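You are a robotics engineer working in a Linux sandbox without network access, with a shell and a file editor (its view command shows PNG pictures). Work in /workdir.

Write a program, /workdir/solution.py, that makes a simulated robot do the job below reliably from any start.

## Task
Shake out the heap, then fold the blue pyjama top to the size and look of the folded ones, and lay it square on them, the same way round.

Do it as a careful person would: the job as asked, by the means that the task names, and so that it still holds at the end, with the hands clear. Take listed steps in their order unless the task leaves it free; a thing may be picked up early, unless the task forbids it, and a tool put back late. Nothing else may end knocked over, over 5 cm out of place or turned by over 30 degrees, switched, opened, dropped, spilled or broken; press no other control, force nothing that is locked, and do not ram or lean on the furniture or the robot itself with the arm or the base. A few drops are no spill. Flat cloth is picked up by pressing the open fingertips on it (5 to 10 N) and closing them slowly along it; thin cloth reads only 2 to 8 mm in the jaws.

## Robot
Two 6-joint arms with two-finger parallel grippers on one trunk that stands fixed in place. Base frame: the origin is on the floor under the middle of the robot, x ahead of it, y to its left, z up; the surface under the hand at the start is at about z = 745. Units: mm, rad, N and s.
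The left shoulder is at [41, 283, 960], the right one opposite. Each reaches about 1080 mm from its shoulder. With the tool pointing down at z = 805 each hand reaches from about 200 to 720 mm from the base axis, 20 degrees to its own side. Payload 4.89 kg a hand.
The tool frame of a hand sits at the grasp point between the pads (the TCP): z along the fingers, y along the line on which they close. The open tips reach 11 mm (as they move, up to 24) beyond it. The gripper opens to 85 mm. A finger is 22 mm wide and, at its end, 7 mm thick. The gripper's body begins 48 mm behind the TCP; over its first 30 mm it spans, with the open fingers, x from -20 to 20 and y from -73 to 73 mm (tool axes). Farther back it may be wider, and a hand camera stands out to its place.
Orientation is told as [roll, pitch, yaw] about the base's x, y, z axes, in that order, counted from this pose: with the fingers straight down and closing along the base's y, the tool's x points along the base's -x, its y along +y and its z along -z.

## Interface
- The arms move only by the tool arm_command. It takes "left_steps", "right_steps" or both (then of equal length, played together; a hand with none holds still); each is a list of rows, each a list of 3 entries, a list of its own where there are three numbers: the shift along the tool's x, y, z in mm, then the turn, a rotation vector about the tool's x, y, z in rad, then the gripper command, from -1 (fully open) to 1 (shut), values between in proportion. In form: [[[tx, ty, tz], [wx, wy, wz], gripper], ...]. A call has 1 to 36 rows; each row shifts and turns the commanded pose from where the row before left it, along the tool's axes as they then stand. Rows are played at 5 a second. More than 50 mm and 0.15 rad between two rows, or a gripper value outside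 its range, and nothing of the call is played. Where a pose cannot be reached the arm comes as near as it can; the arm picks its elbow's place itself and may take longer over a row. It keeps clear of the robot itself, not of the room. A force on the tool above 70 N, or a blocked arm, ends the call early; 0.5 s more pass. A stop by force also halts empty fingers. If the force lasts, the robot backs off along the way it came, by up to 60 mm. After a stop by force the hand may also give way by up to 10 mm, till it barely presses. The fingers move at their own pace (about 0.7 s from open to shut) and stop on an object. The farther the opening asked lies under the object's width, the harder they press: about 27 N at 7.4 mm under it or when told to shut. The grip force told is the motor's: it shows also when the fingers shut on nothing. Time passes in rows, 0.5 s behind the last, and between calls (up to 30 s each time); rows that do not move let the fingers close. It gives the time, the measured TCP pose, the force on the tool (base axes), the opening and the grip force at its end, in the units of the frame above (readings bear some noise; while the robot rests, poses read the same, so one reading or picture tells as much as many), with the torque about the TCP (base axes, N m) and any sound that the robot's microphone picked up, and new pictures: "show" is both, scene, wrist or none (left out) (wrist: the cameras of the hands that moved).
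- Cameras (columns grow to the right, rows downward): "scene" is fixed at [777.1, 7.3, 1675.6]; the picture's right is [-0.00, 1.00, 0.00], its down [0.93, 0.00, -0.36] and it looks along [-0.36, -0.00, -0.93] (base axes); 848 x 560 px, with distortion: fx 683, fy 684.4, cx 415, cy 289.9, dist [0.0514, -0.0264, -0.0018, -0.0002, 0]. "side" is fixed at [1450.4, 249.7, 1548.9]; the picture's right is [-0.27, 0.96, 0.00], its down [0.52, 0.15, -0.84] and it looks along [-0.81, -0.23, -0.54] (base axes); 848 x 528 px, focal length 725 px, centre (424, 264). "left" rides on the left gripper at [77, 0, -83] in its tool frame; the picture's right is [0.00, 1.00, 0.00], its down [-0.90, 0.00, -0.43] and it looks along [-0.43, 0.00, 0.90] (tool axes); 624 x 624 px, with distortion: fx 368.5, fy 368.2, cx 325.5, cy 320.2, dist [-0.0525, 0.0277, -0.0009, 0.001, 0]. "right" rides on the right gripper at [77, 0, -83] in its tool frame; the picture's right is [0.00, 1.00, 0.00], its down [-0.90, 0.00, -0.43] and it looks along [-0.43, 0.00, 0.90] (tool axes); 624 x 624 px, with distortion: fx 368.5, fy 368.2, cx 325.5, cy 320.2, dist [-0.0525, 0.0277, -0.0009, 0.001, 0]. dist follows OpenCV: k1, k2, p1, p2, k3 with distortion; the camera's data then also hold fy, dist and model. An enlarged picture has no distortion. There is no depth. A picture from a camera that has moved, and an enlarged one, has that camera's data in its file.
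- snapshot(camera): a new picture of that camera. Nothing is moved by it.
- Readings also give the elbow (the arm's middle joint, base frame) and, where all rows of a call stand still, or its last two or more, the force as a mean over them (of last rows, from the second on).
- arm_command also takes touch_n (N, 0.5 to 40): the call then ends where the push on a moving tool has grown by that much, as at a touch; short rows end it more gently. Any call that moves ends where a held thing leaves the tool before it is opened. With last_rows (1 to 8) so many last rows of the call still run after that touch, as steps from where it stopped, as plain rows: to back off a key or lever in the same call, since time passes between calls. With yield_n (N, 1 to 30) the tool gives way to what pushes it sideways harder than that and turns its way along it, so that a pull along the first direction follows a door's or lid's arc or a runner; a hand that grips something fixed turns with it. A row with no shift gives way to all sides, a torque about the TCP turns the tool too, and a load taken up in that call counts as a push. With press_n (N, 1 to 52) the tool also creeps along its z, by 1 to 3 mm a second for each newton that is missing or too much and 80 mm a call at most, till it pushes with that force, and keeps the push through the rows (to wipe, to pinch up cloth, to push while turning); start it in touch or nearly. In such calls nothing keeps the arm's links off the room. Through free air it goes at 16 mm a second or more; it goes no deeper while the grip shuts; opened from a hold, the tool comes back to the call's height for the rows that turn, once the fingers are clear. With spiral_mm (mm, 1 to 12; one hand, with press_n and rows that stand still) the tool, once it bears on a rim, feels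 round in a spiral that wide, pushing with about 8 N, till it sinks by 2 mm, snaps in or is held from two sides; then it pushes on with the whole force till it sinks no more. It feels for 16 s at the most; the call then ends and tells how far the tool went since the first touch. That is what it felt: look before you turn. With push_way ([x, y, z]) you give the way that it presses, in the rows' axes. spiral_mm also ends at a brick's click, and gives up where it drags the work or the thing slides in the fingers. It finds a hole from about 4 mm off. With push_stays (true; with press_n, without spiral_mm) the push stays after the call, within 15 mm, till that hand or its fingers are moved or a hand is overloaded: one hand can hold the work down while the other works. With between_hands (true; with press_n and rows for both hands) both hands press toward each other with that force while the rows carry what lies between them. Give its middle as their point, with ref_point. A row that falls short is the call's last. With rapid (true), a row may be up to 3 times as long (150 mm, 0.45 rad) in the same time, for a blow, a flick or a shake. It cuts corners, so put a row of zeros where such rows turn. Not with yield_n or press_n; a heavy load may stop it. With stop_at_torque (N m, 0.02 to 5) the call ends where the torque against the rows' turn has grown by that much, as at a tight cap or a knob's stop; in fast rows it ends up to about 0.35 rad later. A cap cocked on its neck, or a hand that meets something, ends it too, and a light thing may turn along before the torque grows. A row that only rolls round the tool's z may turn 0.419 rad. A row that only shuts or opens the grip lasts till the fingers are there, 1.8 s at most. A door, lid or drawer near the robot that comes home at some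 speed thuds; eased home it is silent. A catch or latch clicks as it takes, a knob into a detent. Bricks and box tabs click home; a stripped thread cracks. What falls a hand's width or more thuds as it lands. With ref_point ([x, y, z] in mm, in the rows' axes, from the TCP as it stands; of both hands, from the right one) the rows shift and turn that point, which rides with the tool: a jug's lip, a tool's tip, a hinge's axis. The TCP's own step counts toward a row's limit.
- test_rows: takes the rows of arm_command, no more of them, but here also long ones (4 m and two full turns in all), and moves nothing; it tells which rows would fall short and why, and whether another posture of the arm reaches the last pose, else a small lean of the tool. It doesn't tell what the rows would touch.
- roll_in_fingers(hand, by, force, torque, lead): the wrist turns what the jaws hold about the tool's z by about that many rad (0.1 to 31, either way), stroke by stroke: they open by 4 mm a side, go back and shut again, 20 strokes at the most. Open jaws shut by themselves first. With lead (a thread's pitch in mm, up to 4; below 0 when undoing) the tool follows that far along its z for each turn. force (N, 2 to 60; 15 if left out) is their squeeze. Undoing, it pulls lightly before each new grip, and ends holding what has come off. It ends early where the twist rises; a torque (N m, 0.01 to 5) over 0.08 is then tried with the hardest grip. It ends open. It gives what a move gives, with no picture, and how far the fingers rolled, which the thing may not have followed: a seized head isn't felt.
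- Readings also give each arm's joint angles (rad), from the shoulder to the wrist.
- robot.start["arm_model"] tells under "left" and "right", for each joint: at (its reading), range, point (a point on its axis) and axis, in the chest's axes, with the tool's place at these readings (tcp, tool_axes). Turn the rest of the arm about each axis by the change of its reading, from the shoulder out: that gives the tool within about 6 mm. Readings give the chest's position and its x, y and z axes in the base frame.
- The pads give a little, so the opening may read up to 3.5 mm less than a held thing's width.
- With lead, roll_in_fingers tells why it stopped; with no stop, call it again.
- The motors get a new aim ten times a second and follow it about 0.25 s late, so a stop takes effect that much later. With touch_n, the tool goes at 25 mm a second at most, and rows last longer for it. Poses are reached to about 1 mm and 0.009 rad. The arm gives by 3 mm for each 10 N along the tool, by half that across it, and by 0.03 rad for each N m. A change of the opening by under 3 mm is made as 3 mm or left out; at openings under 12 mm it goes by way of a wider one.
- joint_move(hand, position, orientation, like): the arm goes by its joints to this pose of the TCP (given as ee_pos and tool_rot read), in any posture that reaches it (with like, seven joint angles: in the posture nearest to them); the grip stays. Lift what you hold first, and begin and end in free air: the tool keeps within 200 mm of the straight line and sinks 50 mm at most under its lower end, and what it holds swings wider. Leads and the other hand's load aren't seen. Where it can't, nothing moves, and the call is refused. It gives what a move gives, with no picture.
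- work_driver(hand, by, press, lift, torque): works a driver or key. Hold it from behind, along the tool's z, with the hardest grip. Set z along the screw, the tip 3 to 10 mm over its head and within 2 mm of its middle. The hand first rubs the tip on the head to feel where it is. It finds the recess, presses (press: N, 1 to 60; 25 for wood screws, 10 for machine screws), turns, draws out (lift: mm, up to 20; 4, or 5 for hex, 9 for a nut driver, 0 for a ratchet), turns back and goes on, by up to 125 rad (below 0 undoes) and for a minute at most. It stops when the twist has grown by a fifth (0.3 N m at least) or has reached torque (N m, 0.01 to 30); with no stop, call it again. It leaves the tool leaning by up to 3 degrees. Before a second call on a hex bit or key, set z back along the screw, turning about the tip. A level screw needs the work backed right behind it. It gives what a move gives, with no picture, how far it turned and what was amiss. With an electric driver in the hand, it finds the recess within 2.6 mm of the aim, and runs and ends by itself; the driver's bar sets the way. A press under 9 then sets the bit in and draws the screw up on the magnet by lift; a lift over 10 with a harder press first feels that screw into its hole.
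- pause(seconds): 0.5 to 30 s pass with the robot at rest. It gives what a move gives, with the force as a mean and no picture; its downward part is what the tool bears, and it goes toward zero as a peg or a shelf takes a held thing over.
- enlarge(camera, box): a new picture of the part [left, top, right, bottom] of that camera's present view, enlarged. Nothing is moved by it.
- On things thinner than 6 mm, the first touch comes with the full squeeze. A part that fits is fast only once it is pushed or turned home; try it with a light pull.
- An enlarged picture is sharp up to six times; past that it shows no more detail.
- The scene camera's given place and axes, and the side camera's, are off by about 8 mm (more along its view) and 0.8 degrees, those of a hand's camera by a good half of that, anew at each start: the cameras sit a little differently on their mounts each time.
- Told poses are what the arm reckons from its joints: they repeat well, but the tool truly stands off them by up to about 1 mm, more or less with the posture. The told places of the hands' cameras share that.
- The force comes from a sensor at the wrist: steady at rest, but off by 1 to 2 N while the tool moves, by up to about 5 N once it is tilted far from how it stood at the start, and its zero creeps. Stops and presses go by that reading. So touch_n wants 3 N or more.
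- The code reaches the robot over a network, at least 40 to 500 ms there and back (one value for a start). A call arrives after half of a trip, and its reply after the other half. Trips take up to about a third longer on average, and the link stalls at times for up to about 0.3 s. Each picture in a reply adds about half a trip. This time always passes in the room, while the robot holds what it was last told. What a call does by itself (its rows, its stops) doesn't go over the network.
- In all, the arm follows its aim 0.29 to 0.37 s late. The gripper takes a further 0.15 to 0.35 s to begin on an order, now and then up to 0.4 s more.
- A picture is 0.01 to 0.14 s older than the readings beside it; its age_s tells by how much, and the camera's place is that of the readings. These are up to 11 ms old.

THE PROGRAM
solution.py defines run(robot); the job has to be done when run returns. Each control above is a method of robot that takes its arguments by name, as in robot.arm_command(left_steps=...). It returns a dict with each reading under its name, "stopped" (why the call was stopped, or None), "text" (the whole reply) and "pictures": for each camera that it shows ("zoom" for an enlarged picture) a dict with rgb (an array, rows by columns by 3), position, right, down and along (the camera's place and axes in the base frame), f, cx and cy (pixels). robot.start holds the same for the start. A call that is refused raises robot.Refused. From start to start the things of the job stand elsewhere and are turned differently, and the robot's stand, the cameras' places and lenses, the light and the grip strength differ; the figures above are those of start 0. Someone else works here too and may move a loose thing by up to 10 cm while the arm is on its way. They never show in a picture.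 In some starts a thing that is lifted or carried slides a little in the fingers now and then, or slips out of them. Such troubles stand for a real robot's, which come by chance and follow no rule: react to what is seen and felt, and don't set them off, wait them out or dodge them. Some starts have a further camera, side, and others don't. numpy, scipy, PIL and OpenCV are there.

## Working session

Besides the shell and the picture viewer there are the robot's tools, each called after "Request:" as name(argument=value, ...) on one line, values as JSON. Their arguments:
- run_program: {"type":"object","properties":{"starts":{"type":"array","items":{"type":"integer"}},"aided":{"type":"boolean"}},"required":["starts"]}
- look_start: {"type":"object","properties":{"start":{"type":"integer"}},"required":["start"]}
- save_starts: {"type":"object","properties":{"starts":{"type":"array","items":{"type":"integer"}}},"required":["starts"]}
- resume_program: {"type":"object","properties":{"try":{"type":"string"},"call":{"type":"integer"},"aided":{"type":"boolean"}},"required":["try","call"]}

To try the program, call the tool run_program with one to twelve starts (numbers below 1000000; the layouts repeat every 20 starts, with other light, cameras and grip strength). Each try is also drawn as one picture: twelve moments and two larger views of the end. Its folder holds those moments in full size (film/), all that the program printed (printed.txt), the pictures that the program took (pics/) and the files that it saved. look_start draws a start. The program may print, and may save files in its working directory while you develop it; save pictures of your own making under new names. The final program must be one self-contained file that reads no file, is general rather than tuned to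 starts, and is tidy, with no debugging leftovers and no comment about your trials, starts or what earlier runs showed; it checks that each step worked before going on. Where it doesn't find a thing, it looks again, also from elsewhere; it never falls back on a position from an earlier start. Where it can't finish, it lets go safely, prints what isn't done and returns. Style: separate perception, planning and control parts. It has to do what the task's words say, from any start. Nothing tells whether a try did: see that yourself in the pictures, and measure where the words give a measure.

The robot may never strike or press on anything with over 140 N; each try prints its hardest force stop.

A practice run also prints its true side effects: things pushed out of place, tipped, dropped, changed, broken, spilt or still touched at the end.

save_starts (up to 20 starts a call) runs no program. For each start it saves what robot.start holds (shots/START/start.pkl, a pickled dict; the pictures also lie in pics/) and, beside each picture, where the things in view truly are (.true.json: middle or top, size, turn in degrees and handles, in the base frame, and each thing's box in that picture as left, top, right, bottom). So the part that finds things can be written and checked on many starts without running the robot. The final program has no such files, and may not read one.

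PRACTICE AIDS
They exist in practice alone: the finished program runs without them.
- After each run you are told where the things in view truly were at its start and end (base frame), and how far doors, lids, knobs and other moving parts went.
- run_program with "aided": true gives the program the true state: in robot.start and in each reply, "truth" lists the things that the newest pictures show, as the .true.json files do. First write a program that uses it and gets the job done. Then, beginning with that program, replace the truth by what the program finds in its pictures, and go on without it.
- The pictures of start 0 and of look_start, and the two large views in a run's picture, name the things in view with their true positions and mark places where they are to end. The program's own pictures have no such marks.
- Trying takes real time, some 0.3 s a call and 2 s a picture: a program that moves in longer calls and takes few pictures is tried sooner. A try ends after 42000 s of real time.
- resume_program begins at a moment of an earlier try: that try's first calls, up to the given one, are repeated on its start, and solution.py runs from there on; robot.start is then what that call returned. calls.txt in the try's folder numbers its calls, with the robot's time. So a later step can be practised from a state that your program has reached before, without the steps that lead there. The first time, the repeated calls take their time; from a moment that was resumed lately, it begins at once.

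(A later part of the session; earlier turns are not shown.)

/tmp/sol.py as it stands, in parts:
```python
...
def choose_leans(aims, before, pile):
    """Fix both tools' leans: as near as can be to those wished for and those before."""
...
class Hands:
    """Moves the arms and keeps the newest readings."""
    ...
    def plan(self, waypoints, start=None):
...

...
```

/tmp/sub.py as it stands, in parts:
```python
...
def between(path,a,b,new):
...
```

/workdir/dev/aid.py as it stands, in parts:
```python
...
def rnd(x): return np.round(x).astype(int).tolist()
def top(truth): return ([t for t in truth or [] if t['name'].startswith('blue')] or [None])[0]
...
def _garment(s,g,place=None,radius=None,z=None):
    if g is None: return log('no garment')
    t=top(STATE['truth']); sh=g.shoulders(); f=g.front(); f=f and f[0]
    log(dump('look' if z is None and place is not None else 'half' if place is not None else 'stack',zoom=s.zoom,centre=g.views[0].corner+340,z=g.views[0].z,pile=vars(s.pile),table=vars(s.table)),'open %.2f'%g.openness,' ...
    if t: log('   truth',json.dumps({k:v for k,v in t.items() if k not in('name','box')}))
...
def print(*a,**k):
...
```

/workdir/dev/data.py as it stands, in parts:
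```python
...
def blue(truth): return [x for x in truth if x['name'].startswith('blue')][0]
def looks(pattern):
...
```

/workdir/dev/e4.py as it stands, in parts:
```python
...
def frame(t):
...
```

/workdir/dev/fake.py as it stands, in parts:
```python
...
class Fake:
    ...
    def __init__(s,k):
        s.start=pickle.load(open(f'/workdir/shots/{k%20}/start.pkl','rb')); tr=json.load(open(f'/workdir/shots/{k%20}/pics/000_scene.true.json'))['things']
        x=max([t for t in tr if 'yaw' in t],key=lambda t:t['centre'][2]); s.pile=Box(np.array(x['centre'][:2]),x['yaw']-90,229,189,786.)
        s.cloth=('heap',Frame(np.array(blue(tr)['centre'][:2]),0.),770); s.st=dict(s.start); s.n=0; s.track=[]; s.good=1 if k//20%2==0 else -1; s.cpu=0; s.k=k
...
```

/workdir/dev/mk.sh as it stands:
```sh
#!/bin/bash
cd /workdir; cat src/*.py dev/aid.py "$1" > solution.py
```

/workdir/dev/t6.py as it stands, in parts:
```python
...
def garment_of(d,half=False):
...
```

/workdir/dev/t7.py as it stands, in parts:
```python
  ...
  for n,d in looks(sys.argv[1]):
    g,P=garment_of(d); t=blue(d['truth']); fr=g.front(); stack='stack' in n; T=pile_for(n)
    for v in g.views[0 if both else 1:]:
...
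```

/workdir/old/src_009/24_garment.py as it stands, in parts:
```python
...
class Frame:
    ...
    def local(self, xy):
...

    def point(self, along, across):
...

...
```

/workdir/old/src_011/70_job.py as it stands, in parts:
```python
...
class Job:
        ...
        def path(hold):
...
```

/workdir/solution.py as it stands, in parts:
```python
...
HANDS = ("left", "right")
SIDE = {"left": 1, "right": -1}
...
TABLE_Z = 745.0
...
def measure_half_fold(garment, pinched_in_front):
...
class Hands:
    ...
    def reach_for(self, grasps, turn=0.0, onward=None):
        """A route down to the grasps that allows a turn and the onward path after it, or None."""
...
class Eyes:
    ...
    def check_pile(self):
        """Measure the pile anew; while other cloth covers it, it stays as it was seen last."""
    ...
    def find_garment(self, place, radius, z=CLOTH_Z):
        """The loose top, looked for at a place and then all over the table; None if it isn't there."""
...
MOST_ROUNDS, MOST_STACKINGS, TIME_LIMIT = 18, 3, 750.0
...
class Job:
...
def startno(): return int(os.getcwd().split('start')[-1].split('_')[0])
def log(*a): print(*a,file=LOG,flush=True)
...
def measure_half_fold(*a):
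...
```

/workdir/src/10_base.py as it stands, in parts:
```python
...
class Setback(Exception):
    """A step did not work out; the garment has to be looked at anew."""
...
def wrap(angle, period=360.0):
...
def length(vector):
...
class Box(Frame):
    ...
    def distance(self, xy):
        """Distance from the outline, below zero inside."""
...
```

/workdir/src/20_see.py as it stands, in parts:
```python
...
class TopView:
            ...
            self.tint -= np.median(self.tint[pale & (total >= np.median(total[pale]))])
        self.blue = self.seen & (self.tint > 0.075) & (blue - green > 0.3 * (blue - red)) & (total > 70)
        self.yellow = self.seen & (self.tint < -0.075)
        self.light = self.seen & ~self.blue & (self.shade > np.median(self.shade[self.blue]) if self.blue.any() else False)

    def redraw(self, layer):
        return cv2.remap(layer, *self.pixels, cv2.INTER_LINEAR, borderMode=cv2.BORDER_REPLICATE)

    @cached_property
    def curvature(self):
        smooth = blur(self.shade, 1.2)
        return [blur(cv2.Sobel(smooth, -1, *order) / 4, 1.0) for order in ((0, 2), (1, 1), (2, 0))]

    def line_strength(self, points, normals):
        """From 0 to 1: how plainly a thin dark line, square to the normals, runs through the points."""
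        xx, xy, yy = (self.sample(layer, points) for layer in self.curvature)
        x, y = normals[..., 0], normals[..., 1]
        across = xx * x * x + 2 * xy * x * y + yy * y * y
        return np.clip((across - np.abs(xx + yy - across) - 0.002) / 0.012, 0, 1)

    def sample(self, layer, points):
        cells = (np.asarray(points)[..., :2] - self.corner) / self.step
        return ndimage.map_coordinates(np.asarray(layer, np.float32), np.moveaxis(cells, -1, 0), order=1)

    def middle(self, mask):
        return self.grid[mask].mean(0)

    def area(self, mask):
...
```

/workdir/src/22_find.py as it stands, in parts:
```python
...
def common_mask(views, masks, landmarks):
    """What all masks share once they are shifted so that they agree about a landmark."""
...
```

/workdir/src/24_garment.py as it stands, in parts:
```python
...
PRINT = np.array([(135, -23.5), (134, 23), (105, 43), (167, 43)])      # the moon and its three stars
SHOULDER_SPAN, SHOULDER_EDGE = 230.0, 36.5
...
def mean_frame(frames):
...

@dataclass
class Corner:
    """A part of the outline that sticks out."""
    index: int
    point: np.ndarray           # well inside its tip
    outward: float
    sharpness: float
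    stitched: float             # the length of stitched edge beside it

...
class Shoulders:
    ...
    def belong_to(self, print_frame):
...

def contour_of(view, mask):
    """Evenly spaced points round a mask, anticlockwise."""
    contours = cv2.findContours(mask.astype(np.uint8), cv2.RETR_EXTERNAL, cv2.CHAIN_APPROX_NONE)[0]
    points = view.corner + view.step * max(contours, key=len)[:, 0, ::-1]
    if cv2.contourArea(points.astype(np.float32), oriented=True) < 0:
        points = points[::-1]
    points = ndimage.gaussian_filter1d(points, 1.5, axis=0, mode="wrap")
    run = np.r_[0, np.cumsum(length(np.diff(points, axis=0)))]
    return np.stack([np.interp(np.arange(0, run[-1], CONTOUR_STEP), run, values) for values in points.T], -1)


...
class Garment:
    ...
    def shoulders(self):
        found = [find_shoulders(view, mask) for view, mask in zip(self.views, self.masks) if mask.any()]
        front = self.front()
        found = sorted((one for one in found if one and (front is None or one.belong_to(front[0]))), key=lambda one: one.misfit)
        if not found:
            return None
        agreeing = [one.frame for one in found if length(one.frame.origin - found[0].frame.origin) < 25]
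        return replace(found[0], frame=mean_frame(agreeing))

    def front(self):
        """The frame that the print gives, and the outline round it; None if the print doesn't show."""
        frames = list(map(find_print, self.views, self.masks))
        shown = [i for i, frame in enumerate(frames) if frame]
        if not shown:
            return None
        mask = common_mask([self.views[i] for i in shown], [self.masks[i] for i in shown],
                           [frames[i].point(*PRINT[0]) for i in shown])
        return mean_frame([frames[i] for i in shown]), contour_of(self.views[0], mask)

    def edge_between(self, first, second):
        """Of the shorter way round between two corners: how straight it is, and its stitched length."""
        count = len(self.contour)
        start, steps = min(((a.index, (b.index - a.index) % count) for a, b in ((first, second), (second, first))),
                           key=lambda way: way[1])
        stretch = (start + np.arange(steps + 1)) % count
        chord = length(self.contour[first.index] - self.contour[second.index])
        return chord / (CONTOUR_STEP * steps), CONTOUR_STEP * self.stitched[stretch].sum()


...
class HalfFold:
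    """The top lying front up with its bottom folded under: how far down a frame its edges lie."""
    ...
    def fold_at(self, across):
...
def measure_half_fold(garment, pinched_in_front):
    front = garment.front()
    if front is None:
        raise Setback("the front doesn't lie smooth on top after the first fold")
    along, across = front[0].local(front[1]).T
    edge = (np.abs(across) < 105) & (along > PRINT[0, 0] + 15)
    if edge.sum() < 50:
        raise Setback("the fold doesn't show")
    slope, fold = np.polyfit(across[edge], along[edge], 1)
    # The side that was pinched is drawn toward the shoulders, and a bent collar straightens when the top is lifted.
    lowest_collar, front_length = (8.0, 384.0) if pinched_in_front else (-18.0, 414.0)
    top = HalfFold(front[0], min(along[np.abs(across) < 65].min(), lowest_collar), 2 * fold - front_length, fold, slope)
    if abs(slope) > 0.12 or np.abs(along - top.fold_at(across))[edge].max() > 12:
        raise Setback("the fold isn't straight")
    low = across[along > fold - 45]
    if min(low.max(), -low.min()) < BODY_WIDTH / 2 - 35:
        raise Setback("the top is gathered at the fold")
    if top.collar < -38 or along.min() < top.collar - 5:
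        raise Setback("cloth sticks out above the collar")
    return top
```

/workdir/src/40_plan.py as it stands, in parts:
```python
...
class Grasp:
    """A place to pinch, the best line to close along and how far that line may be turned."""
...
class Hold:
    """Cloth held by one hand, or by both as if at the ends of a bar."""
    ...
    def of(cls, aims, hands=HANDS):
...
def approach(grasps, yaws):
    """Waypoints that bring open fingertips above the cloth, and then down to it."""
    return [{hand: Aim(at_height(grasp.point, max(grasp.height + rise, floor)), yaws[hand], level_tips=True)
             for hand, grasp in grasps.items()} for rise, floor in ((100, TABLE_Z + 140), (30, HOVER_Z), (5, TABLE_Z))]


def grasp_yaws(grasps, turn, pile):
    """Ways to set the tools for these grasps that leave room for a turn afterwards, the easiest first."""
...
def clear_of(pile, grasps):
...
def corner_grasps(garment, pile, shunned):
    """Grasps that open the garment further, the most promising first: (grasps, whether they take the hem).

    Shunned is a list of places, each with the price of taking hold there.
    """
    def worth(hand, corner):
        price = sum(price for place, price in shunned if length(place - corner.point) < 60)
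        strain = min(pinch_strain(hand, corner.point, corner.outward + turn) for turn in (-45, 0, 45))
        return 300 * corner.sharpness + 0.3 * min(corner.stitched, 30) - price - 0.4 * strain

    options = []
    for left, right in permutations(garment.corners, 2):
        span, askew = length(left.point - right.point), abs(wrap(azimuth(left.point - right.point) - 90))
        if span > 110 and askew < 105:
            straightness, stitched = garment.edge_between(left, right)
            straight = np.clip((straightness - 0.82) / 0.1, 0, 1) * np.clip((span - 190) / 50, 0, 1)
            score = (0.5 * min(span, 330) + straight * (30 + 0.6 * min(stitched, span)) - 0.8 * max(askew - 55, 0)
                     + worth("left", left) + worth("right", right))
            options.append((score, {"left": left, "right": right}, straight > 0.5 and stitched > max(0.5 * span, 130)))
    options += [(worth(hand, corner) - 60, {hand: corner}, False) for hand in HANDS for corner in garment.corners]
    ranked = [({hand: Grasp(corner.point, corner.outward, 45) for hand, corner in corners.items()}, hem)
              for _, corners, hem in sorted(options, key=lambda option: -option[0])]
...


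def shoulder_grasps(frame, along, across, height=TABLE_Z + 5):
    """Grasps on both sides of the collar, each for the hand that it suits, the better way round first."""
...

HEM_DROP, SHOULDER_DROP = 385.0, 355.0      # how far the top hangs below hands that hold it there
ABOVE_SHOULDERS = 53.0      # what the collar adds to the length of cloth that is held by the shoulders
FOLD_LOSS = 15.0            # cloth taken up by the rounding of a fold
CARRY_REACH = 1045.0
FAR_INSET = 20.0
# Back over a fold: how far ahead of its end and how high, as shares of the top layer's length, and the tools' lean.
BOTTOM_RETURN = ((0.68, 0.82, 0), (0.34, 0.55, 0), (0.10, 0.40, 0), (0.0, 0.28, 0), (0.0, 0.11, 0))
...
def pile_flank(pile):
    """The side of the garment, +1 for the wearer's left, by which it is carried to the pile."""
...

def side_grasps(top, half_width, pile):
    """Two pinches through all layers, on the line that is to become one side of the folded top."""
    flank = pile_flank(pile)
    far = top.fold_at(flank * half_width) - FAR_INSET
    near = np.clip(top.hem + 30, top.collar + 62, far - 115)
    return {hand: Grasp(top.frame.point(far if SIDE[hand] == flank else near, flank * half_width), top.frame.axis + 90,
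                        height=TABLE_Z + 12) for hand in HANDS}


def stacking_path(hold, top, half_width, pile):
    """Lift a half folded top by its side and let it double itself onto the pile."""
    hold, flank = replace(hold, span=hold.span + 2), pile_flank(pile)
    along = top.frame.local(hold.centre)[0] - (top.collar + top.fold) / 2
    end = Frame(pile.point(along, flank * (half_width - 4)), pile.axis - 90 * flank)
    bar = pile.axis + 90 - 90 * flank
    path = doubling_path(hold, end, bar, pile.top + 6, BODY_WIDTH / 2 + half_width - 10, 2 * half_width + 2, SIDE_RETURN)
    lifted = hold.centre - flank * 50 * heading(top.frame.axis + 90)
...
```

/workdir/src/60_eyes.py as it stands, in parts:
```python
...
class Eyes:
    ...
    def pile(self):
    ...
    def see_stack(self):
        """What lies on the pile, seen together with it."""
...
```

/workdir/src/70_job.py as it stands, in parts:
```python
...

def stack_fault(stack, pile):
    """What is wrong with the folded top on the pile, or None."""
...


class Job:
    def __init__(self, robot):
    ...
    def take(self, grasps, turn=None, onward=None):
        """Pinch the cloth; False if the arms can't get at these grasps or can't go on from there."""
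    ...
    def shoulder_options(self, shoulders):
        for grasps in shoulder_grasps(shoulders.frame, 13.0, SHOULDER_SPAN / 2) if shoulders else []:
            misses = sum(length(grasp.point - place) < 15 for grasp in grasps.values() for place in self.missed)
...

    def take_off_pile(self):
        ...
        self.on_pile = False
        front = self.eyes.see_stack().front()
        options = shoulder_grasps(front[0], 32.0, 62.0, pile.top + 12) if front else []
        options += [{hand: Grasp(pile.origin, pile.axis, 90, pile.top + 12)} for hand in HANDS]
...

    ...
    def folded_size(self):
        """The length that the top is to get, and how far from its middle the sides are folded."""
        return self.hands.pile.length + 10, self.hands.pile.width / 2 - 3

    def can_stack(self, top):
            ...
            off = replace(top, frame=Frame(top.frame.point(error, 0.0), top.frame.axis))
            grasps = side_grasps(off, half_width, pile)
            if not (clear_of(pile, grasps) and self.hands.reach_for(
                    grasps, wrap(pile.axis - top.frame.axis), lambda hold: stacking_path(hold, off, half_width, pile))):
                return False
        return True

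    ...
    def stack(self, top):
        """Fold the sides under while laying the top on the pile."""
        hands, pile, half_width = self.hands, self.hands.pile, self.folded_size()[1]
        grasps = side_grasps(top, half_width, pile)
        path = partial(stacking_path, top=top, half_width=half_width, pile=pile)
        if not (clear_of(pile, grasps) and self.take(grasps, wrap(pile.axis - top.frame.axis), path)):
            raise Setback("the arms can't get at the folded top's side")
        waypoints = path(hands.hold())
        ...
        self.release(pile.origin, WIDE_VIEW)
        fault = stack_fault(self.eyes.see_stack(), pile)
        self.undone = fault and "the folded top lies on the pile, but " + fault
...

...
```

```bash
cd /workdir; cat > /tmp/e.py <<'E'
import sys; sys.path.insert(0,'dev'); from sub import *
between('src/24_garment.py','    def front(self):','    def edge_between','''    @cached_property
    def front(self):
        """The front, if the print on it shows."""
        frames = list(map(find_print, self.views, self.masks))
        shown = [seen for seen in zip(self.views, self.masks, frames) if seen[2]]
        if not shown:
            return None
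        views, masks, frames = zip(*shown)
        mask = common_mask(views, masks, [frame.point(*PRINT[0]) for frame in frames])
        return Front(mean_frame(frames), contour_of(views[0], mask), max(map(neckline_strength, views, frames)))

''')
sub('src/24_garment.py',('''        front = self.front()
        found = sorted((one for one in found if one and (front is None or one.belong_to(front[0]))), key=lambda one: one.misfit)
''','''        found = [one for one in found if one and (self.front is None or one.belong_to(self.front.frame))]
        found.sort(key=lambda one: one.misfit)
'''),
('''def contour_of(view, mask):''','''@dataclass
class Front:
    frame: Frame                # at the collar, as the print gives it
    outline: np.ndarray
    neckline: float             # how plainly it shows


def contour_of(view, mask):'''),
('''    front = garment.front()
    if front is None:
        raise Setback("the front doesn't lie smooth on top after the first fold")
    along, across = front[0].local(front[1]).T
''','''    front = garment.front
    if front is None or front.neckline < 0.48:
        raise Setback("the front doesn't lie smooth on top after the first fold")
    along, across = front.frame.local(front.outline).T
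'''),
('(8.0, 384.0) if pinched_in_front else (-18.0, 414.0)','(6.0, 384.0) if pinched_in_front else (-13.0, 400.0)'),
('HalfFold(front[0], min','HalfFold(front.frame, min'))
sub('src/40_plan.py',
('''HEM_DROP, SHOULDER_DROP = 385.0, 355.0      # how far the top hangs below hands that hold it there
ABOVE_SHOULDERS = 53.0      # what the collar adds to the length of cloth that is held by the shoulders
''','''SHOULDER_PINCH = (4.0, 115.0)               # in the shoulders' frame; close to the edge, so that the collar can't flop over
HEM_DROP, SHOULDER_DROP = 385.0, 364.0      # how far the top hangs below hands that hold it there
ABOVE_SHOULDERS = 44.0      # what the collar adds to the length of cloth that is held by the shoulders
'''),
('FAR_INSET = 20.0\n',''),
('''    far = top.fold_at(flank * half_width) - FAR_INSET
    near = np.clip(top.hem + 30, top.collar + 62, far - 115)
''','''    far = top.fold_at(flank * half_width) - 30
    near = np.clip(top.hem + 30, top.collar + 76, far - 110)
'''),
('flank * (half_width - 4))','flank * (half_width - 8))'),
('BODY_WIDTH / 2 + half_width - 10, 2 * half_width + 2,','BODY_WIDTH / 2 + half_width - 14, 2 * half_width - 6,'),
('''            straight = np.clip((straightness - 0.82) / 0.1, 0, 1) * np.clip((span - 190) / 50, 0, 1)
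            score = (0.5 * min(span, 330) + straight * (30 + 0.6 * min(stitched, span)) - 0.8 * max(askew - 55, 0)
                     + worth("left", left) + worth("right", right))
            options.append((score, {"left": left, "right": right}, straight > 0.5 and stitched > max(0.5 * span, 130)))
''','''            stitched = min(stitched, span)
            long_enough = np.clip(max(span - 190, stitched - 120) / 50, 0, 1)
            straight = np.clip((straightness - 0.82) / 0.1, 0, 1) * long_enough
            score = (0.5 * min(span, 330) + straight * (30 + 0.6 * stitched) - 0.8 * max(askew - 55, 0)
                     + worth("left", left) + worth("right", right))
            options.append((score, {"left": left, "right": right}, straight > 0.5 and stitched > max(0.5 * span, 130)))
'''))
between('src/70_job.py','def stack_fault','class Job','''def stack_fault(stack, top, pile):
    """What is wrong with the folded top on the pile, or None. Top is what it was like before the last fold."""
    front = stack.front
    if front is None or front.neckline < 0.78:
        return "its collar and front don't lie smooth on top"
    ends = pile.local(front.frame.point(np.array([top.collar, top.fold]), 0.0))
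    if np.abs(ends - [(-pile.length / 2 - 3, 0), (pile.length / 2 + 3, 0)]).max() > 19:
        return "it doesn't lie square on the pile"
    if pile.distance(front.outline).max() > 21:
        return "it sticks out over the pile"
    return None


''')
sub('src/70_job.py',('shoulder_grasps(shoulders.frame, 13.0, SHOULDER_SPAN / 2)','shoulder_grasps(shoulders.frame, *SHOULDER_PINCH)'),
('self.eyes.see_stack().front()','self.eyes.see_stack().front'),('shoulder_grasps(front[0], 32.0','shoulder_grasps(front.frame, 32.0'),
('stack_fault(self.eyes.see_stack(), pile)','stack_fault(self.eyes.see_stack(), top, pile)'),
('self.hands.pile.length + 10, self.hands.pile.width / 2 - 3','self.hands.pile.length + 7, self.hands.pile.width / 2 - 2.5'))
sub('dev/aid.py',("f=g.front(); f=f and f[0]","f=g.front; nk=f and round(f.neckline,2); f=f and f.frame"),("(rnd(f.origin),round(f.axis)))","(rnd(f.origin),round(f.axis)),'neck',nk)"))
sub('dev/t7.py',("fr=g.front();","fr=g.front and (g.front.frame,g.front.outline);"))
E
python3 /tmp/e.py
cat > dev/t11.py <<'E'
"which truth corners the best grasp pair takes, for all stored looks"
import sys,re; sys.path.insert(0,'dev')
from t6 import *
import collections
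C=collections.Counter()
for pat in sys.argv[1:]:
  for n,d in looks(pat):
    t=blue(d['truth'])
    if t['lies_open']<0.27: continue
    g,P=garment_of(d)
    if g.shoulders(): continue
    oc=np.array(t['own_corners'])[:,:2]; out=[]
    for gr,hem in corner_grasps(g,P,[])[:3]:
        out.append('-'.join(''.join(c for c,p in zip('HhsS',oc) if length(p-x.point)<50) or '.' for x in gr.values())+('*' if hem else ''))
    print(n,round(g.openness,2),out)
E
python3 dev/t11.py '011_*/*look.pkl' '012_*/*look.pkl'
```

```text
011_start101/06_look 0.65 ['H-h*', 'H-s', 'h-s']
011_start101/09_look 0.53 ['.-s', '.-.', 'S-.']
011_start103/04_look 0.38 ['s-.', 's-.', 's-.']
011_start103/05_look 0.53 ['h-H*', 's-h*', 's-H']
011_start104/07_look 0.76 ['H-h*', 'H-s', 'h-s']
011_start104/08_look 0.65 ['S-.', '.-h', 'S-h']
011_start106/05_look 0.62 ['H-h*', 'S-h', 'H-s']
011_start107/04_look 0.56 ['h-H*', 'h-S', 's-H']
011_start107/06_look 0.81 ['h-H*', 's-h', 's-H']
011_start109/04_look 0.48 ['.-s', '.-.', '.-.']
011_start109/06_look 0.82 ['H-h*', 'S-H', 'S-h']
011_start110/05_look 0.66 ['H-h*', 'h-s', 'S-s']
011_start111/05_look 0.58 ['H-h*', 'S-h', 'S-H']
011_start111/06_look 0.64 ['S-.', 'S-s', 'S-.']
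012_start120/04_look 0.56 ['h-H*', 'h-S', 's-H']
012_start122/04_look 0.68 ['H-h*', 'h-s', 'H-s']
012_start132/04_look 0.62 ['H-h*', 'S-h', 'S-H']
012_start132/06_look 0.73 ['H-h*', '.-h', '.-H']
012_start134/04_look 0.65 ['H-h*', 'h-s', 'H-s']
012_start136/04_look 0.63 ['H-h*', 'H-s', 'h-s']
012_start138/04_look 0.5 ['H-h*', 'S-h', 'S-s']
012_start138/05_look 0.41 ['S-Hs', 'S-Hs', 'S-h']
012_start138/06_look 0.34 ['.-h', 'S-h', 'S-h']
012_start141/04_look 0.66 ['H-h*', 'h-s', 'H-s']
012_start144/04_look 0.65 ['H-h*', 'h-s', 'H-s']
012_start153/04_look 0.7 ['H-h*', 'H-s', 'S-h']
012_start153/07_look 0.4 ['H-h', '.-s', 'H-s']
012_start153/08_look 0.44 ['HS-h*', 'h-s', 'HS-s']
012_start155/04_look 0.57 ['h-H*', 'h-S', 'H-S']
012_start157/04_look 0.39 ['S-h', 'S-H', 'H-h']
012_start157/05_look 0.48 ['S-Hs', 'Hs-h*', '.-Hs']
012_start157/06_look 0.64 ['H-h*', 'H-s', 'h-s']
012_start159/04_look 0.47 ['h-s*', '.-s', 'h-S']
012_start159/06_look 0.76 ['H-h*', 'S-H', 'S-h']
012_start159/07_look 0.65 ['H-h*', 'S-s', 'S-.']
```

```bash
cd /workdir; cat > dev/dry.py <<'E'
def _cf(s,f):
    s.eyes.check_pile(); g=s.eyes.find_garment(s.place,s.radius,TABLE_Z+16); top=measure_half_fold(g,f); return replace(top,fold=top.collar+(205,237)[startno()%2])
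Job.check_fold=_cf
def stack_fault(*a): return None
MOST_ROUNDS=5
E
cat > dev/p3.py <<'E'
MOST_STACKINGS=2; TIME_LIMIT=205
if startno()//20%2==0: SHOULDER_PINCH=(-3.5,100.); ABOVE_SHOULDERS=36.5; SHOULDER_DROP=371.5
_sf=stack_fault
def stack_fault(*a):
    log('VERDICT',_sf(*a)); return 'test'
E
bash dev/mk.sh dev/dry.py; cp solution.py /tmp/dry.py; (timeout 560 python3 dev/fake.py /tmp/dry.py $(seq 0 19) > /tmp/a.txt 2>&1 & timeout 560 python3 dev/fake.py /tmp/dry.py $(seq 20 39) > /tmp/b.txt 2>&1; wait); cat /tmp/a.txt /tmp/b.txt | grep -v '^==' | sed 's/.*half/half/' | cut -c1-170; grep -c == /tmp/a.txt /tmp/b.txt
```

```text
half [ 661. -339.] 45 bar 135;    packet [433. -65.] 42 bar 42;The top lies folded on the pile.
    sleeves [748. 258.] -25 bar 65;    flat [726. 314.] -45 bar 45;   !! reach right [877. -27. 895.]
half [698.  25.] 40 bar 130;    packet [ 498. -124.] 36 bar 36;The top lies folded on the pile.
half [ 748. -285.] 55 bar 145;    packet [484. -93.] 55 bar 55;The top lies folded on the pile.
half [748.  21.] 20 bar 110;    packet [ 551. -119.] 60 bar 60;The top lies folded on the pile.
half [681.  21.] 45 bar 135;    packet [ 464. -180.] 45 bar 45;The top lies folded on the pile.
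half [701.  41.] 45 bar 135;    packet [ 532. -134.] 47 bar 47;The top lies folded on the pile.
    sleeves [ 777. -245.] 15 bar 105;    flat [ 726. -314.] 45 bar 135;   !! reach left [877.  27. 895.]
half [695.  48.] 35 bar 125;    packet [466. -82.] 37 bar 37;The top lies folded on the pile.
    sleeves [ 757. -225.] 15 bar 105;    flat [ 726. -314.] 45 bar 135;   !! reach left [877.  28. 895.]
half [ 792. -248.] 60 bar 150;    packet [522. -66.] 59 bar 59;The top lies folded on the pile.
half [732.  12.] 30 bar 120;    packet [ 502. -131.] 54 bar 54;The top lies folded on the pile.
half [ 661. -319.] 45 bar 135;    packet [439. -72.] 46 bar 46;The top lies folded on the pile.
half [721. -59.] 45 bar 135;    packet [ 361. -161.] 46 bar 46;The top lies folded on the pile.
half [730.  17.] 25 bar 115;    packet [ 527. -120.] 65 bar 65;The top lies folded on the pile.
half [748.  21.] 20 bar 110;    packet [ 525. -124.] 53 bar 53;The top lies folded on the pile.
half [ 761. -119.] 45 bar 135;    packet [ 481. -201.] 52 bar 52;The top lies folded on the pile.
half [ 661. -339.] 45 bar 135;    packet [464. -82.] 54 bar 54;The top lies folded on the pile.
    sleeves [ 777. -245.] 15 bar 105;    flat [726. 314.] -45 bar 45;   !! reach right [877. -27. 895.]
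half [732.  13.] 30 bar 120;    packet [ 507. -113.] 47 bar 47;The top lies folded on the pile.
    sleeves [757. 323.] -45 bar 45;    flat [726. 334.] -45 bar 45;   !! reach right [881. -10. 895.]
half [698.  45.] 40 bar 130;    packet [ 515. -140.] 38 bar 38;The top lies folded on the pile.
half [752. -47.] 30 bar 120;    packet [463. -36.] 25 bar 25;The top lies folded on the pile.
half [748.  21.] 20 bar 110;    packet [ 535. -140.] 54 bar 54;The top lies folded on the pile.
half [721. -19.] 45 bar 135;    packet [ 478. -189.] 68 bar 68;The top lies folded on the pile.
half [ 819. -199.] 135 bar 45;    packet [433. -65.] 41 bar 41;The top lies folded on the pile.
    sleeves [748. 258.] -25 bar 65;    back [726. 314.] -45 bar 45;   !! reach right [877. -27. 895.]
half [892.  95.] 125 bar 35;Looking again, as the arms can't get at the folded top's side
    packet [933. 294.] -145 bar 35;Looking again, as the fold isn't straight
    sleeves [778. 282.] -45 bar 45;Not done: the top is neither folded nor laid on the pile.
half [952.   1.] 160 bar 70;    packet [484. -93.] 55 bar 55;The top lies folded on the pile.
half [972. -99.] 160 bar 70;    packet [ 551. -119.] 60 bar 60;The top lies folded on the pile.
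half [839. 121.] 135 bar 45;    packet [ 464. -180.] 45 bar 45;The top lies folded on the pile.
half [862. 165.] 140 bar 50;    packet [ 532. -134.] 47 bar 47;The top lies folded on the pile.
    sleeves [ 777. -245.] 15 bar 105;    back [ 726. -314.] 45 bar 135;   !! reach left [877.  27. 895.]
half [972. -59.] 160 bar 70;    packet [466. -83.] 37 bar 37;The top lies folded on the pile.
    sleeves [ 757. -225.] 15 bar 105;    back [ 726. -314.] 45 bar 135;   !! reach left [877.  28. 895.]
half [952. -19.] 160 bar 70;    packet [522. -66.] 59 bar 59;The top lies folded on the pile.
half [972. -39.] 160 bar 70;    packet [ 502. -130.] 54 bar 54;The top lies folded on the pile.
half [859. 161.] 135 bar 45;    packet [439. -72.] 46 bar 46;The top lies folded on the pile.
half [819.  81.] 135 bar 45;    packet [ 360. -161.] 46 bar 46;The top lies folded on the pile.
half [952. -19.] 160 bar 70;    packet [ 528. -122.] 66 bar 66;The top lies folded on the pile.
half [992. -39.] 160 bar 70;Looking again, as the arms can't get at the folded top's side
    packet [912. 148.] -110 bar 70;Looking again, as the fold isn't straight
    sleeves [776. 284.] -45 bar 45;   !! reach right [887. -22. 895.]
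Not done: the top is neither folded nor laid on the pile.
half [839. 121.] 135 bar 45;    packet [ 480. -204.] 53 bar 53;The top lies folded on the pile.
half [932.   1.] 160 bar 70;   !! reach left [920. 129. 890.]
    packet [464. -82.] 54 bar 54;The top lies folded on the pile.
    sleeves [ 777. -245.] 15 bar 105;    back [726. 314.] -45 bar 45;   !! reach right [877. -27. 895.]
half [862. 165.] 140 bar 50;    packet [ 507. -113.] 47 bar 47;The top lies folded on the pile.
    sleeves [757. 323.] -45 bar 45;    back [726. 334.] -45 bar 45;   !! reach right [881. -10. 895.]
half [843. 130.] 115 bar 25;    packet [ 516. -140.] 38 bar 38;The top lies folded on the pile.
half [ 950. -103.] 155 bar 65;    packet [463. -36.] 25 bar 25;The top lies folded on the pile.
half [863. 130.] 115 bar 25;   !! reach left [946. 229. 890.]
    packet [ 535. -143.] 55 bar 55;The top lies folded on the pile.
half [839. 121.] 135 bar 45;    packet [ 477. -189.] 68 bar 68;The top lies folded on the pile.
/tmp/a.txt:20
/tmp/b.txt:20
```

```bash
cd /workdir; cat > /tmp/d.py <<'E'
import sys; sys.path.insert(0,'dev')
from t6 import *
import pickle
for k in (21,32):
    d=pickle.load(open(sorted(glob.glob(f'/tmp/f_start{k}/*half.pkl'))[0],'rb')); g,P=garment_of(d); top=measure_half_fold(g,False); top=replace(top,fold=top.collar+(205,237)[k%2]); print(top)
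    class R: start=pickle.load(open(f'shots/{k%20}/start.pkl','rb'))
    H=Hands(R); H.pile=P; hw=P.width/2-2.5; gr=side_grasps(top,hw,P); print({h:x.point.round() for h,x in gr.items()},clear_of(P,gr),length(gr['left'].point-gr['right'].point))
    for yaws in grasp_yaws(gr,wrap(P.axis-top.frame.axis),P):
        *above,down=approach(gr,yaws); r=H.plan(above); de=r and H.plan([down],r[-1])
        path=de and stacking_path(Hold.of(de[-1],gr),top,hw,P)
        print({h:round(y) for h,y in yaws.items()},bool(r),bool(de),de and [bool(H.plan(path[:i+1],de[-1])) for i in range(len(path))])
E
python3 /tmp/d.py
```

```text
HalfFold(frame=Frame(origin=array([897.24348693,  93.43025258]), axis=124.97409874726121), collar=-13.0, hem=np.float64(57.21663040095632), fold=224.0, slope=np.float64(-0.025886662006123034))
{'left': array([715., 200.]), 'right': array([778., 110.])} True 110.00000000000001
{'left': 305, 'right': 125} False False None
{'left': 125, 'right': 125} False False None
{'left': 305, 'right': 305} False False None
{'left': 125, 'right': 305} False False None
HalfFold(frame=Frame(origin=array([996.93205302, -36.2404507 ]), axis=159.96147896656942), collar=-13.0, hem=np.float64(57.584044970235254), fold=192.0, slope=np.float64(-0.026350327309742436))
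{'left': array([817., -65.]), 'right': array([ 920., -102.])} True 109.99999999999997
{'left': 340, 'right': 160} True False None
{'left': 340, 'right': 340} False False None
```

```bash
cd /workdir; cat > /tmp/e.py <<'E'
import sys; sys.path.insert(0,'dev'); from sub import *
between('src/40_plan.py','def side_grasps','def stacking_path','''def side_grasps(top, half_width, pile):
    """Pairs of pinches through all layers, on the line that is to become one side of the folded top, the best first."""
    flank = pile_flank(pile)
    far = top.fold_at(flank * half_width) - 30
    for near in np.clip(top.hem + 30, top.collar + 76, far - 110) - np.array([0.0, 12.0, 24.0]):
        grasps = {hand: Grasp(top.frame.point(far if SIDE[hand] == flank else near, flank * half_width),
                              top.frame.axis + 90, height=TABLE_Z + 12) for hand in HANDS}
        if clear_of(pile, grasps):
            yield grasps


''')
sub('src/70_job.py',('''            grasps = side_grasps(off, half_width, pile)
            if not (clear_of(pile, grasps) and self.hands.reach_for(
                    grasps, wrap(pile.axis - top.frame.axis), lambda hold: stacking_path(hold, off, half_width, pile))):
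                return False
''','''            path = partial(stacking_path, top=off, half_width=half_width, pile=pile)
            if not any(self.hands.reach_for(grasps, wrap(pile.axis - top.frame.axis), path)
                       for grasps in islice(side_grasps(off, half_width, pile), 1)):
                return False
'''),
('''        grasps = side_grasps(top, half_width, pile)
        path = partial(stacking_path, top=top, half_width=half_width, pile=pile)
        if not (clear_of(pile, grasps) and self.take(grasps, wrap(pile.axis - top.frame.axis), path)):
''','''        path = partial(stacking_path, top=top, half_width=half_width, pile=pile)
        if not any(self.take(grasps, wrap(pile.axis - top.frame.axis), path) for grasps in side_grasps(top, half_width, pile)):
'''))
E
python3 /tmp/e.py; sed -i 's/(205,237)\[startno()%2\]/(205,237)[startno()\/\/40%2]/' dev/dry.py
bash dev/mk.sh dev/dry.py; cp solution.py /tmp/dry.py; (timeout 560 python3 dev/fake.py /tmp/dry.py $(seq 20 39) > /tmp/a.txt 2>&1 & timeout 560 python3 dev/fake.py /tmp/dry.py $(seq 60 79) > /tmp/b.txt 2>&1; wait); cat /tmp/a.txt /tmp/b.txt | grep -E 'Looking|Not|Trace|Error'; grep -c 'lies folded' /tmp/a.txt /tmp/b.txt; grep == /tmp/a.txt | awk '{print $3,$7}' | xargs
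```

```text
    half [892.  95.] 125 bar 35;Looking again, as the arms can't get at the folded top's side
    packet [933. 294.] -145 bar 35;Looking again, as the fold isn't straight
    sleeves [778. 282.] -45 bar 45;Not done: the top is neither folded nor laid on the pile.
/tmp/a.txt:20
/tmp/b.txt:19
20 8.7 21 7.1 22 6.2 23 6.8 24 6.7 25 7.1 26 7.1 27 6.4 28 6.5 29 6.5 30 6.7 31 7.2 32 6.6 33 6.7 34 6.5 35 6.3 36 6.0 37 6.6 38 6.0 39 5.9
```

```bash
cd /workdir; cat > /tmp/d.py <<'E'
import sys; sys.path.insert(0,'dev')
from t6 import *
import pickle
for k in (61,):
    d=pickle.load(open(sorted(glob.glob(f'/tmp/f_start{k}/*half.pkl'))[0],'rb')); g,P=garment_of(d); top=measure_half_fold(g,False); top=replace(top,fold=top.collar+237); print(top,P)
    class R: start=pickle.load(open(f'shots/{k%20}/start.pkl','rb'))
    H=Hands(R); H.pile=P; hw=P.width/2-2.5
    for gr in side_grasps(top,hw,P):
      print({h:x.point.round() for h,x in gr.items()},clear_of(P,gr),length(gr['left'].point-gr['right'].point))
      for yaws in grasp_yaws(gr,wrap(P.axis-top.frame.axis),P):
        *above,down=approach(gr,yaws); r=H.plan(above); de=r and H.plan([down],r[-1])
        path=de and stacking_path(Hold.of(de[-1],gr),top,hw,P)
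        print({h:round(y) for h,y in yaws.items()},[bool(choose_leans(a,None,P)) for a in above+[down]],bool(r),bool(de),de and [bool(H.plan(path[:i+1],de[-1])) for i in range(len(path))])
E
python3 /tmp/d.py; grep -A1 "STEP stack" runs/012_start1{41,36,22,20}/log.txt | grep TAKE
```

```text
HalfFold(frame=Frame(origin=array([897.24348693,  93.43025258]), axis=124.97409874726121), collar=-13.0, hem=np.float64(57.21663040095632), fold=224.0, slope=np.float64(-0.025886662006123034)) Box(origin=array([591.4150031 , -52.75851863]), axis=np.float64(35.5643434315798), length=np.float64(215.1), width=np.float64(182.0), top=785.9697831223879)
{'left': array([715., 200.]), 'right': array([778., 110.])} True 110.00000000000001
{'left': 305, 'right': 125} [False, True, True] False False None
{'left': 125, 'right': 125} [False, True, True] False False None
{'left': 305, 'right': 305} [False, True, True] False False None
{'left': 125, 'right': 305} [False, True, True] False False None
{'left': array([715., 200.]), 'right': array([785., 100.])} True 121.99999999999999
{'left': 305, 'right': 125} [False, True, True] False False None
{'left': 125, 'right': 125} [False, True, True] False False None
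{'left': 305, 'right': 305} [False, True, True] False False None
{'left': 125, 'right': 305} [False, True, True] False False None
{'left': array([715., 200.]), 'right': array([792.,  90.])} True 133.99999999999997
{'left': 305, 'right': 125} [False, True, True] False False None
{'left': 125, 'right': 125} [False, True, True] False False None
{'left': 305, 'right': 305} [False, True, True] False False None
{'left': 125, 'right': 305} [False, True, True] False False None
runs/012_start141/log.txt-TAKE {'left': ([733, 189], 210, -60, [0, 0]), 'right': ([807, 62], 210, 120, [0, 0])}
runs/012_start136/log.txt-TAKE {'left': ([695, 197], 229, -41, [0, 0]), 'right': ([798, 105], 229, 139, [0, 0])}
runs/012_start122/log.txt-TAKE {'left': ([734, -49], 252, -18, [11, -4]), 'right': ([850, -87], 252, 162, [-8, 3])}
runs/012_start120/log.txt-TAKE {'left': ([783, -61], 136, -134, [0, 0]), 'right': ([704, -144], 136, 46, [3, 3])}
```

```bash
cd /workdir; cat > /tmp/e.py <<'E'
import sys; sys.path.insert(0,'dev'); from sub import *
sub('src/40_plan.py',('yaws[hand], level_tips=True)','yaws[hand], level_tips=rise < 100)'))
E
python3 /tmp/e.py; python3 /tmp/d.py | cut -c1-200
bash dev/mk.sh dev/dry.py; cp solution.py /tmp/dry.py; (timeout 560 python3 dev/fake.py /tmp/dry.py $(seq 0 39) > /tmp/a.txt 2>&1 & timeout 560 python3 dev/fake.py /tmp/dry.py $(seq 40 79) > /tmp/b.txt 2>&1; wait); cat /tmp/a.txt /tmp/b.txt | grep -E 'Looking|Not|Trace|Error'; grep -c 'lies folded' /tmp/a.txt /tmp/b.txt; grep -c == /tmp/a.txt /tmp/b.txt
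```

```text
HalfFold(frame=Frame(origin=array([897.24348693,  93.43025258]), axis=124.97409874726121), collar=-13.0, hem=np.float64(57.21663040095632), fold=224.0, slope=np.float64(-0.025886662006123034)) Box(ori
{'left': array([715., 200.]), 'right': array([778., 110.])} True 110.00000000000001
{'left': 305, 'right': 125} [True, True, True] True True [True, True, True, True, True, True, True, True, True, True]
{'left': 125, 'right': 125} [True, True, True] True True [True, True, True, True, True, True, True, True, True, True]
{'left': 305, 'right': 305} [True, True, True] True True [True, True, True, True, True, True, True, True, True, True]
{'left': 125, 'right': 305} [True, True, True] True True [True, True, True, True, True, True, True, True, True, True]
{'left': array([715., 200.]), 'right': array([785., 100.])} True 121.99999999999999
{'left': 305, 'right': 125} [True, True, True] True True [True, True, True, True, True, True, True, True, True, True]
{'left': 125, 'right': 125} [True, True, True] True True [True, True, True, True, True, True, True, True, True, True]
{'left': 305, 'right': 305} [True, True, True] True True [True, True, True, True, True, True, True, True, True, True]
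{'left': 125, 'right': 305} [True, True, True] True True [True, True, True, True, True, True, True, True, True, True]
{'left': array([715., 200.]), 'right': array([792.,  90.])} True 133.99999999999997
{'left': 305, 'right': 125} [True, True, True] True True [True, True, True, True, True, True, True, True, True, True]
{'left': 125, 'right': 125} [True, True, True] True True [True, True, True, True, True, True, True, True, True, True]
{'left': 305, 'right': 305} [True, True, True] True True [True, True, True, True, True, True, True, True, True, True]
{'left': 125, 'right': 305} [True, True, True] True True [True, True, True, True, True, True, True, True, True, True]
/tmp/a.txt:40
/tmp/b.txt:40
/tmp/a.txt:40
/tmp/b.txt:40
```

```bash
cd /workdir; bash dev/mk.sh dev/p3.py; timeout 300 python3 dev/fake.py /workdir/solution.py 162 | cut -c1-250
```

```text
    sleeves [769.  36.] -5 bar 85;    flat [ 716. -210.] 15 bar 105;    half [ 748. -285.] 55 bar 145;    packet [492. -81.] 55 bar 55;Looking again, as test
    sleeves [ 787. -273.] 45 bar 135;    flat [ 726. -314.] 45 bar 135;   !! reach left [878.  26. 895.]
    half [ 748. -285.] 55 bar 145;    packet [492. -82.] 55 bar 55;Looking again, as test
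Not done: the folded top lies on the pile, but test.
== end 162 235.8 93 cpu 11.4
```

Request:
run_program(starts=[181,186,193,196,187,198,162,170,173,176,168,163], aided=true)

```text
start 181: the program ran to its end; ended at 229 s after 136 calls; force stops 0; side effects: none; picture: runs/013_start181/film.png
truly, at the start (base frame, mm): blue pyjama top middle [743.0, -206.0, 777.0], its own corners (two of the hem, then the upper outer ends) [[672.0, -156.0, 747.0], [740.0, -198.0, 746.0], [707.0, -310.0, 746.0], [755.0, -113.0, 746.0]], the middle of its top edge [786.0, -289.0, 747.0], 21% lying open; folded pyjama top middle [581.0, -45.0, 776.0], turned 123.0 degrees; folded pyjama top middle [573.0, -43.0, 755.0], turned 120.0 degrees
truly, at the end (base frame, mm): blue pyjama top middle [916.0, 195.0, 756.0], its own corners (two of the hem, then the upper outer ends) [[927.0, 277.0, 781.0], [1052.0, 314.0, 760.0], [853.0, 380.0, 751.0], [948.0, 10.0, 753.0]], the middle of its top edge [778.0, 166.0, 752.0], 55% lying open; folded pyjama top middle [581.0, -45.0, 776.0], turned 123.0 degrees; folded pyjama top middle [573.0, -43.0, 755.0], turned 120.0 degrees
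Looking again, as test
Not done: the top is neither folded nor laid on the pile.

start 186: the simulator could not run this start; take another

start 193: the program ran to its end; ended at 218 s after 121 calls; force stops 0; side effects: none; picture: runs/013_start193/film.png
truly, at the start (base frame, mm): blue pyjama top middle [707.0, -312.0, 777.0], its own corners (two of the hem, then the upper outer ends) [[637.0, -262.0, 747.0], [704.0, -304.0, 746.0], [672.0, -416.0, 746.0], [719.0, -220.0, 746.0]], the middle of its top edge [751.0, -395.0, 747.0], 21% lying open; folded pyjama top middle [536.0, -104.0, 776.0], turned 140.0 degrees; folded pyjama top middle [528.0, -106.0, 755.0], turned 138.0 degrees
truly, at the end (base frame, mm): blue pyjama top middle [940.0, 62.0, 759.0], its own corners (two of the hem, then the upper outer ends) [[852.0, 191.0, 750.0], [1009.0, 96.0, 793.0], [946.0, 152.0, 782.0], [820.0, 4.0, 762.0]], the middle of its top edge [952.0, 28.0, 763.0], 39% lying open; folded pyjama top middle [536.0, -105.0, 776.0], turned 140.0 degrees; folded pyjama top middle [528.0, -106.0, 755.0], turned 138.0 degrees
Looking again, as test
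Not done: the top is neither folded nor laid on the pile.

start 196: the simulator could not run this start; take another

start 187: the program ran to its end; ended at 237 s after 134 calls; force stops 0; side effects: none; picture: runs/013_start187/film.png
truly, at the start (base frame, mm): blue pyjama top middle [728.0, -218.0, 777.0], its own corners (two of the hem, then the upper outer ends) [[799.0, -268.0, 747.0], [731.0, -227.0, 746.0], [764.0, -114.0, 746.0], [716.0, -311.0, 746.0]], the middle of its top edge [684.0, -135.0, 747.0], 20% lying open; folded pyjama top middle [566.0, 38.0, 776.0], turned 147.0 degrees; folded pyjama top middle [558.0, 36.0, 755.0], turned 145.0 degrees
truly, at the end (base frame, mm): blue pyjama top middle [566.0, 47.0, 803.0], its own corners (two of the hem, then the upper outer ends) [[510.0, -12.0, 793.0], [495.0, 21.0, 792.0], [571.0, 60.0, 811.0], [549.0, 22.0, 788.0]], the middle of its top edge [516.0, -38.0, 807.0], 26% lying open; folded pyjama top middle [566.0, 38.0, 776.0], turned 147.0 degrees; folded pyjama top middle [558.0, 36.0, 755.0], turned 145.0 degrees
Looking again, as a move was refused: the controller broke the call off; the robot may have moved
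Looking again, as a move was refused: the controller broke the call off; the robot may have moved
Looking again, as test
Not done: the folded top lies on the pile, but test.

start 198: the program ran to its end; ended at 246 s after 119 calls; force stops 0; side effects: none; picture: runs/013_start198/film.png
truly, at the start (base frame, mm): blue pyjama top middle [814.0, -271.0, 777.0], its own corners (two of the hem, then the upper outer ends) [[851.0, -247.0, 746.0], [830.0, -296.0, 747.0], [743.0, -359.0, 746.0], [802.0, -206.0, 746.0]], the middle of its top edge [788.0, -294.0, 789.0], 19% lying open; folded pyjama top middle [597.0, -28.0, 776.0], turned 142.0 degrees; folded pyjama top middle [589.0, -30.0, 755.0], turned 139.0 degrees
truly, at the end (base frame, mm): blue pyjama top middle [964.0, -194.0, 752.0], its own corners (two of the hem, then the upper outer ends) [[740.0, -91.0, 750.0], [818.0, -389.0, 754.0], [1103.0, -391.0, 767.0], [977.0, 51.0, 761.0]], the middle of its top edge [956.0, -201.0, 751.0], 70% lying open; folded pyjama top middle [597.0, -28.0, 776.0], turned 142.0 degrees; folded pyjama top middle [589.0, -30.0, 755.0], turned 139.0 degrees
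Not done: the heap isn't shaken out, and the top is neither folded nor laid on the pile.

start 162: the simulator could not run this start; take another

start 170: the simulator could not run this start; take another

start 173: the program ran to its end; ended at 237 s after 117 calls; force stops 0; side effects: none; picture: runs/013_start173/film.png
truly, at the start (base frame, mm): blue pyjama top middle [707.0, -312.0, 777.0], its own corners (two of the hem, then the upper outer ends) [[636.0, -263.0, 747.0], [704.0, -304.0, 746.0], [672.0, -416.0, 746.0], [719.0, -220.0, 746.0]], the middle of its top edge [751.0, -395.0, 747.0], 21% lying open; folded pyjama top middle [536.0, -105.0, 776.0], turned 140.0 degrees; folded pyjama top middle [528.0, -106.0, 755.0], turned 138.0 degrees
truly, at the end (base frame, mm): blue pyjama top middle [896.0, 73.0, 754.0], its own corners (two of the hem, then the upper outer ends) [[670.0, 114.0, 766.0], [796.0, 291.0, 747.0], [943.0, 131.0, 769.0], [815.0, -51.0, 746.0]], the middle of its top edge [980.0, 25.0, 757.0], 61% lying open; folded pyjama top middle [536.0, -105.0, 776.0], turned 140.0 degrees; folded pyjama top middle [528.0, -106.0, 755.0], turned 138.0 degrees
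Looking again, as test
Not done: the top is neither folded nor laid on the pile.

start 176: the program ran to its end; ended at 216 s after 118 calls; force stops 0; side effects: none; picture: runs/013_start176/film.png
truly, at the start (base frame, mm): blue pyjama top middle [778.0, -241.0, 777.0], its own corners (two of the hem, then the upper outer ends) [[707.0, -192.0, 747.0], [775.0, -233.0, 746.0], [742.0, -345.0, 746.0], [790.0, -149.0, 746.0]], the middle of its top edge [822.0, -325.0, 747.0], 21% lying open; folded pyjama top middle [607.0, -49.0, 776.0], turned 125.0 degrees; folded pyjama top middle [599.0, -48.0, 755.0], turned 122.0 degrees
truly, at the end (base frame, mm): blue pyjama top middle [621.0, -41.0, 801.0], its own corners (two of the hem, then the upper outer ends) [[574.0, -47.0, 788.0], [510.0, -64.0, 789.0], [618.0, -86.0, 799.0], [601.0, -27.0, 787.0]], the middle of its top edge [520.0, -112.0, 793.0], 28% lying open; folded pyjama top middle [607.0, -49.0, 776.0], turned 125.0 degrees; folded pyjama top middle [599.0, -48.0, 755.0], turned 122.0 degrees
Looking again, as a move was refused: the controller broke the call off; the robot may have moved
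Looking again, as test
Not done: the folded top lies on the pile, but test.

start 168: the program ran to its end; ended at 222 s after 135 calls; force stops 0; side effects: none; picture: runs/013_start168/film.png
truly, at the start (base frame, mm): blue pyjama top middle [728.0, -289.0, 777.0], its own corners (two of the hem, then the upper outer ends) [[799.0, -339.0, 747.0], [731.0, -297.0, 746.0], [764.0, -185.0, 746.0], [716.0, -381.0, 746.0]], the middle of its top edge [684.0, -206.0, 747.0], 20% lying open; folded pyjama top middle [565.0, -16.0, 776.0], turned 142.0 degrees; folded pyjama top middle [557.0, -18.0, 755.0], turned 139.0 degrees
truly, at the end (base frame, mm): blue pyjama top middle [953.0, -185.0, 759.0], its own corners (two of the hem, then the upper outer ends) [[978.0, -185.0, 784.0], [890.0, -274.0, 765.0], [836.0, -53.0, 763.0], [1012.0, -300.0, 769.0]], the middle of its top edge [997.0, -101.0, 760.0], 43% lying open; folded pyjama top middle [565.0, -17.0, 776.0], turned 142.0 degrees; folded pyjama top middle [557.0, -18.0, 755.0], turned 139.0 degrees
Looking again, as test
Not done: the top is neither folded nor laid on the pile.

start 163: the simulator could not run this start; take another
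```

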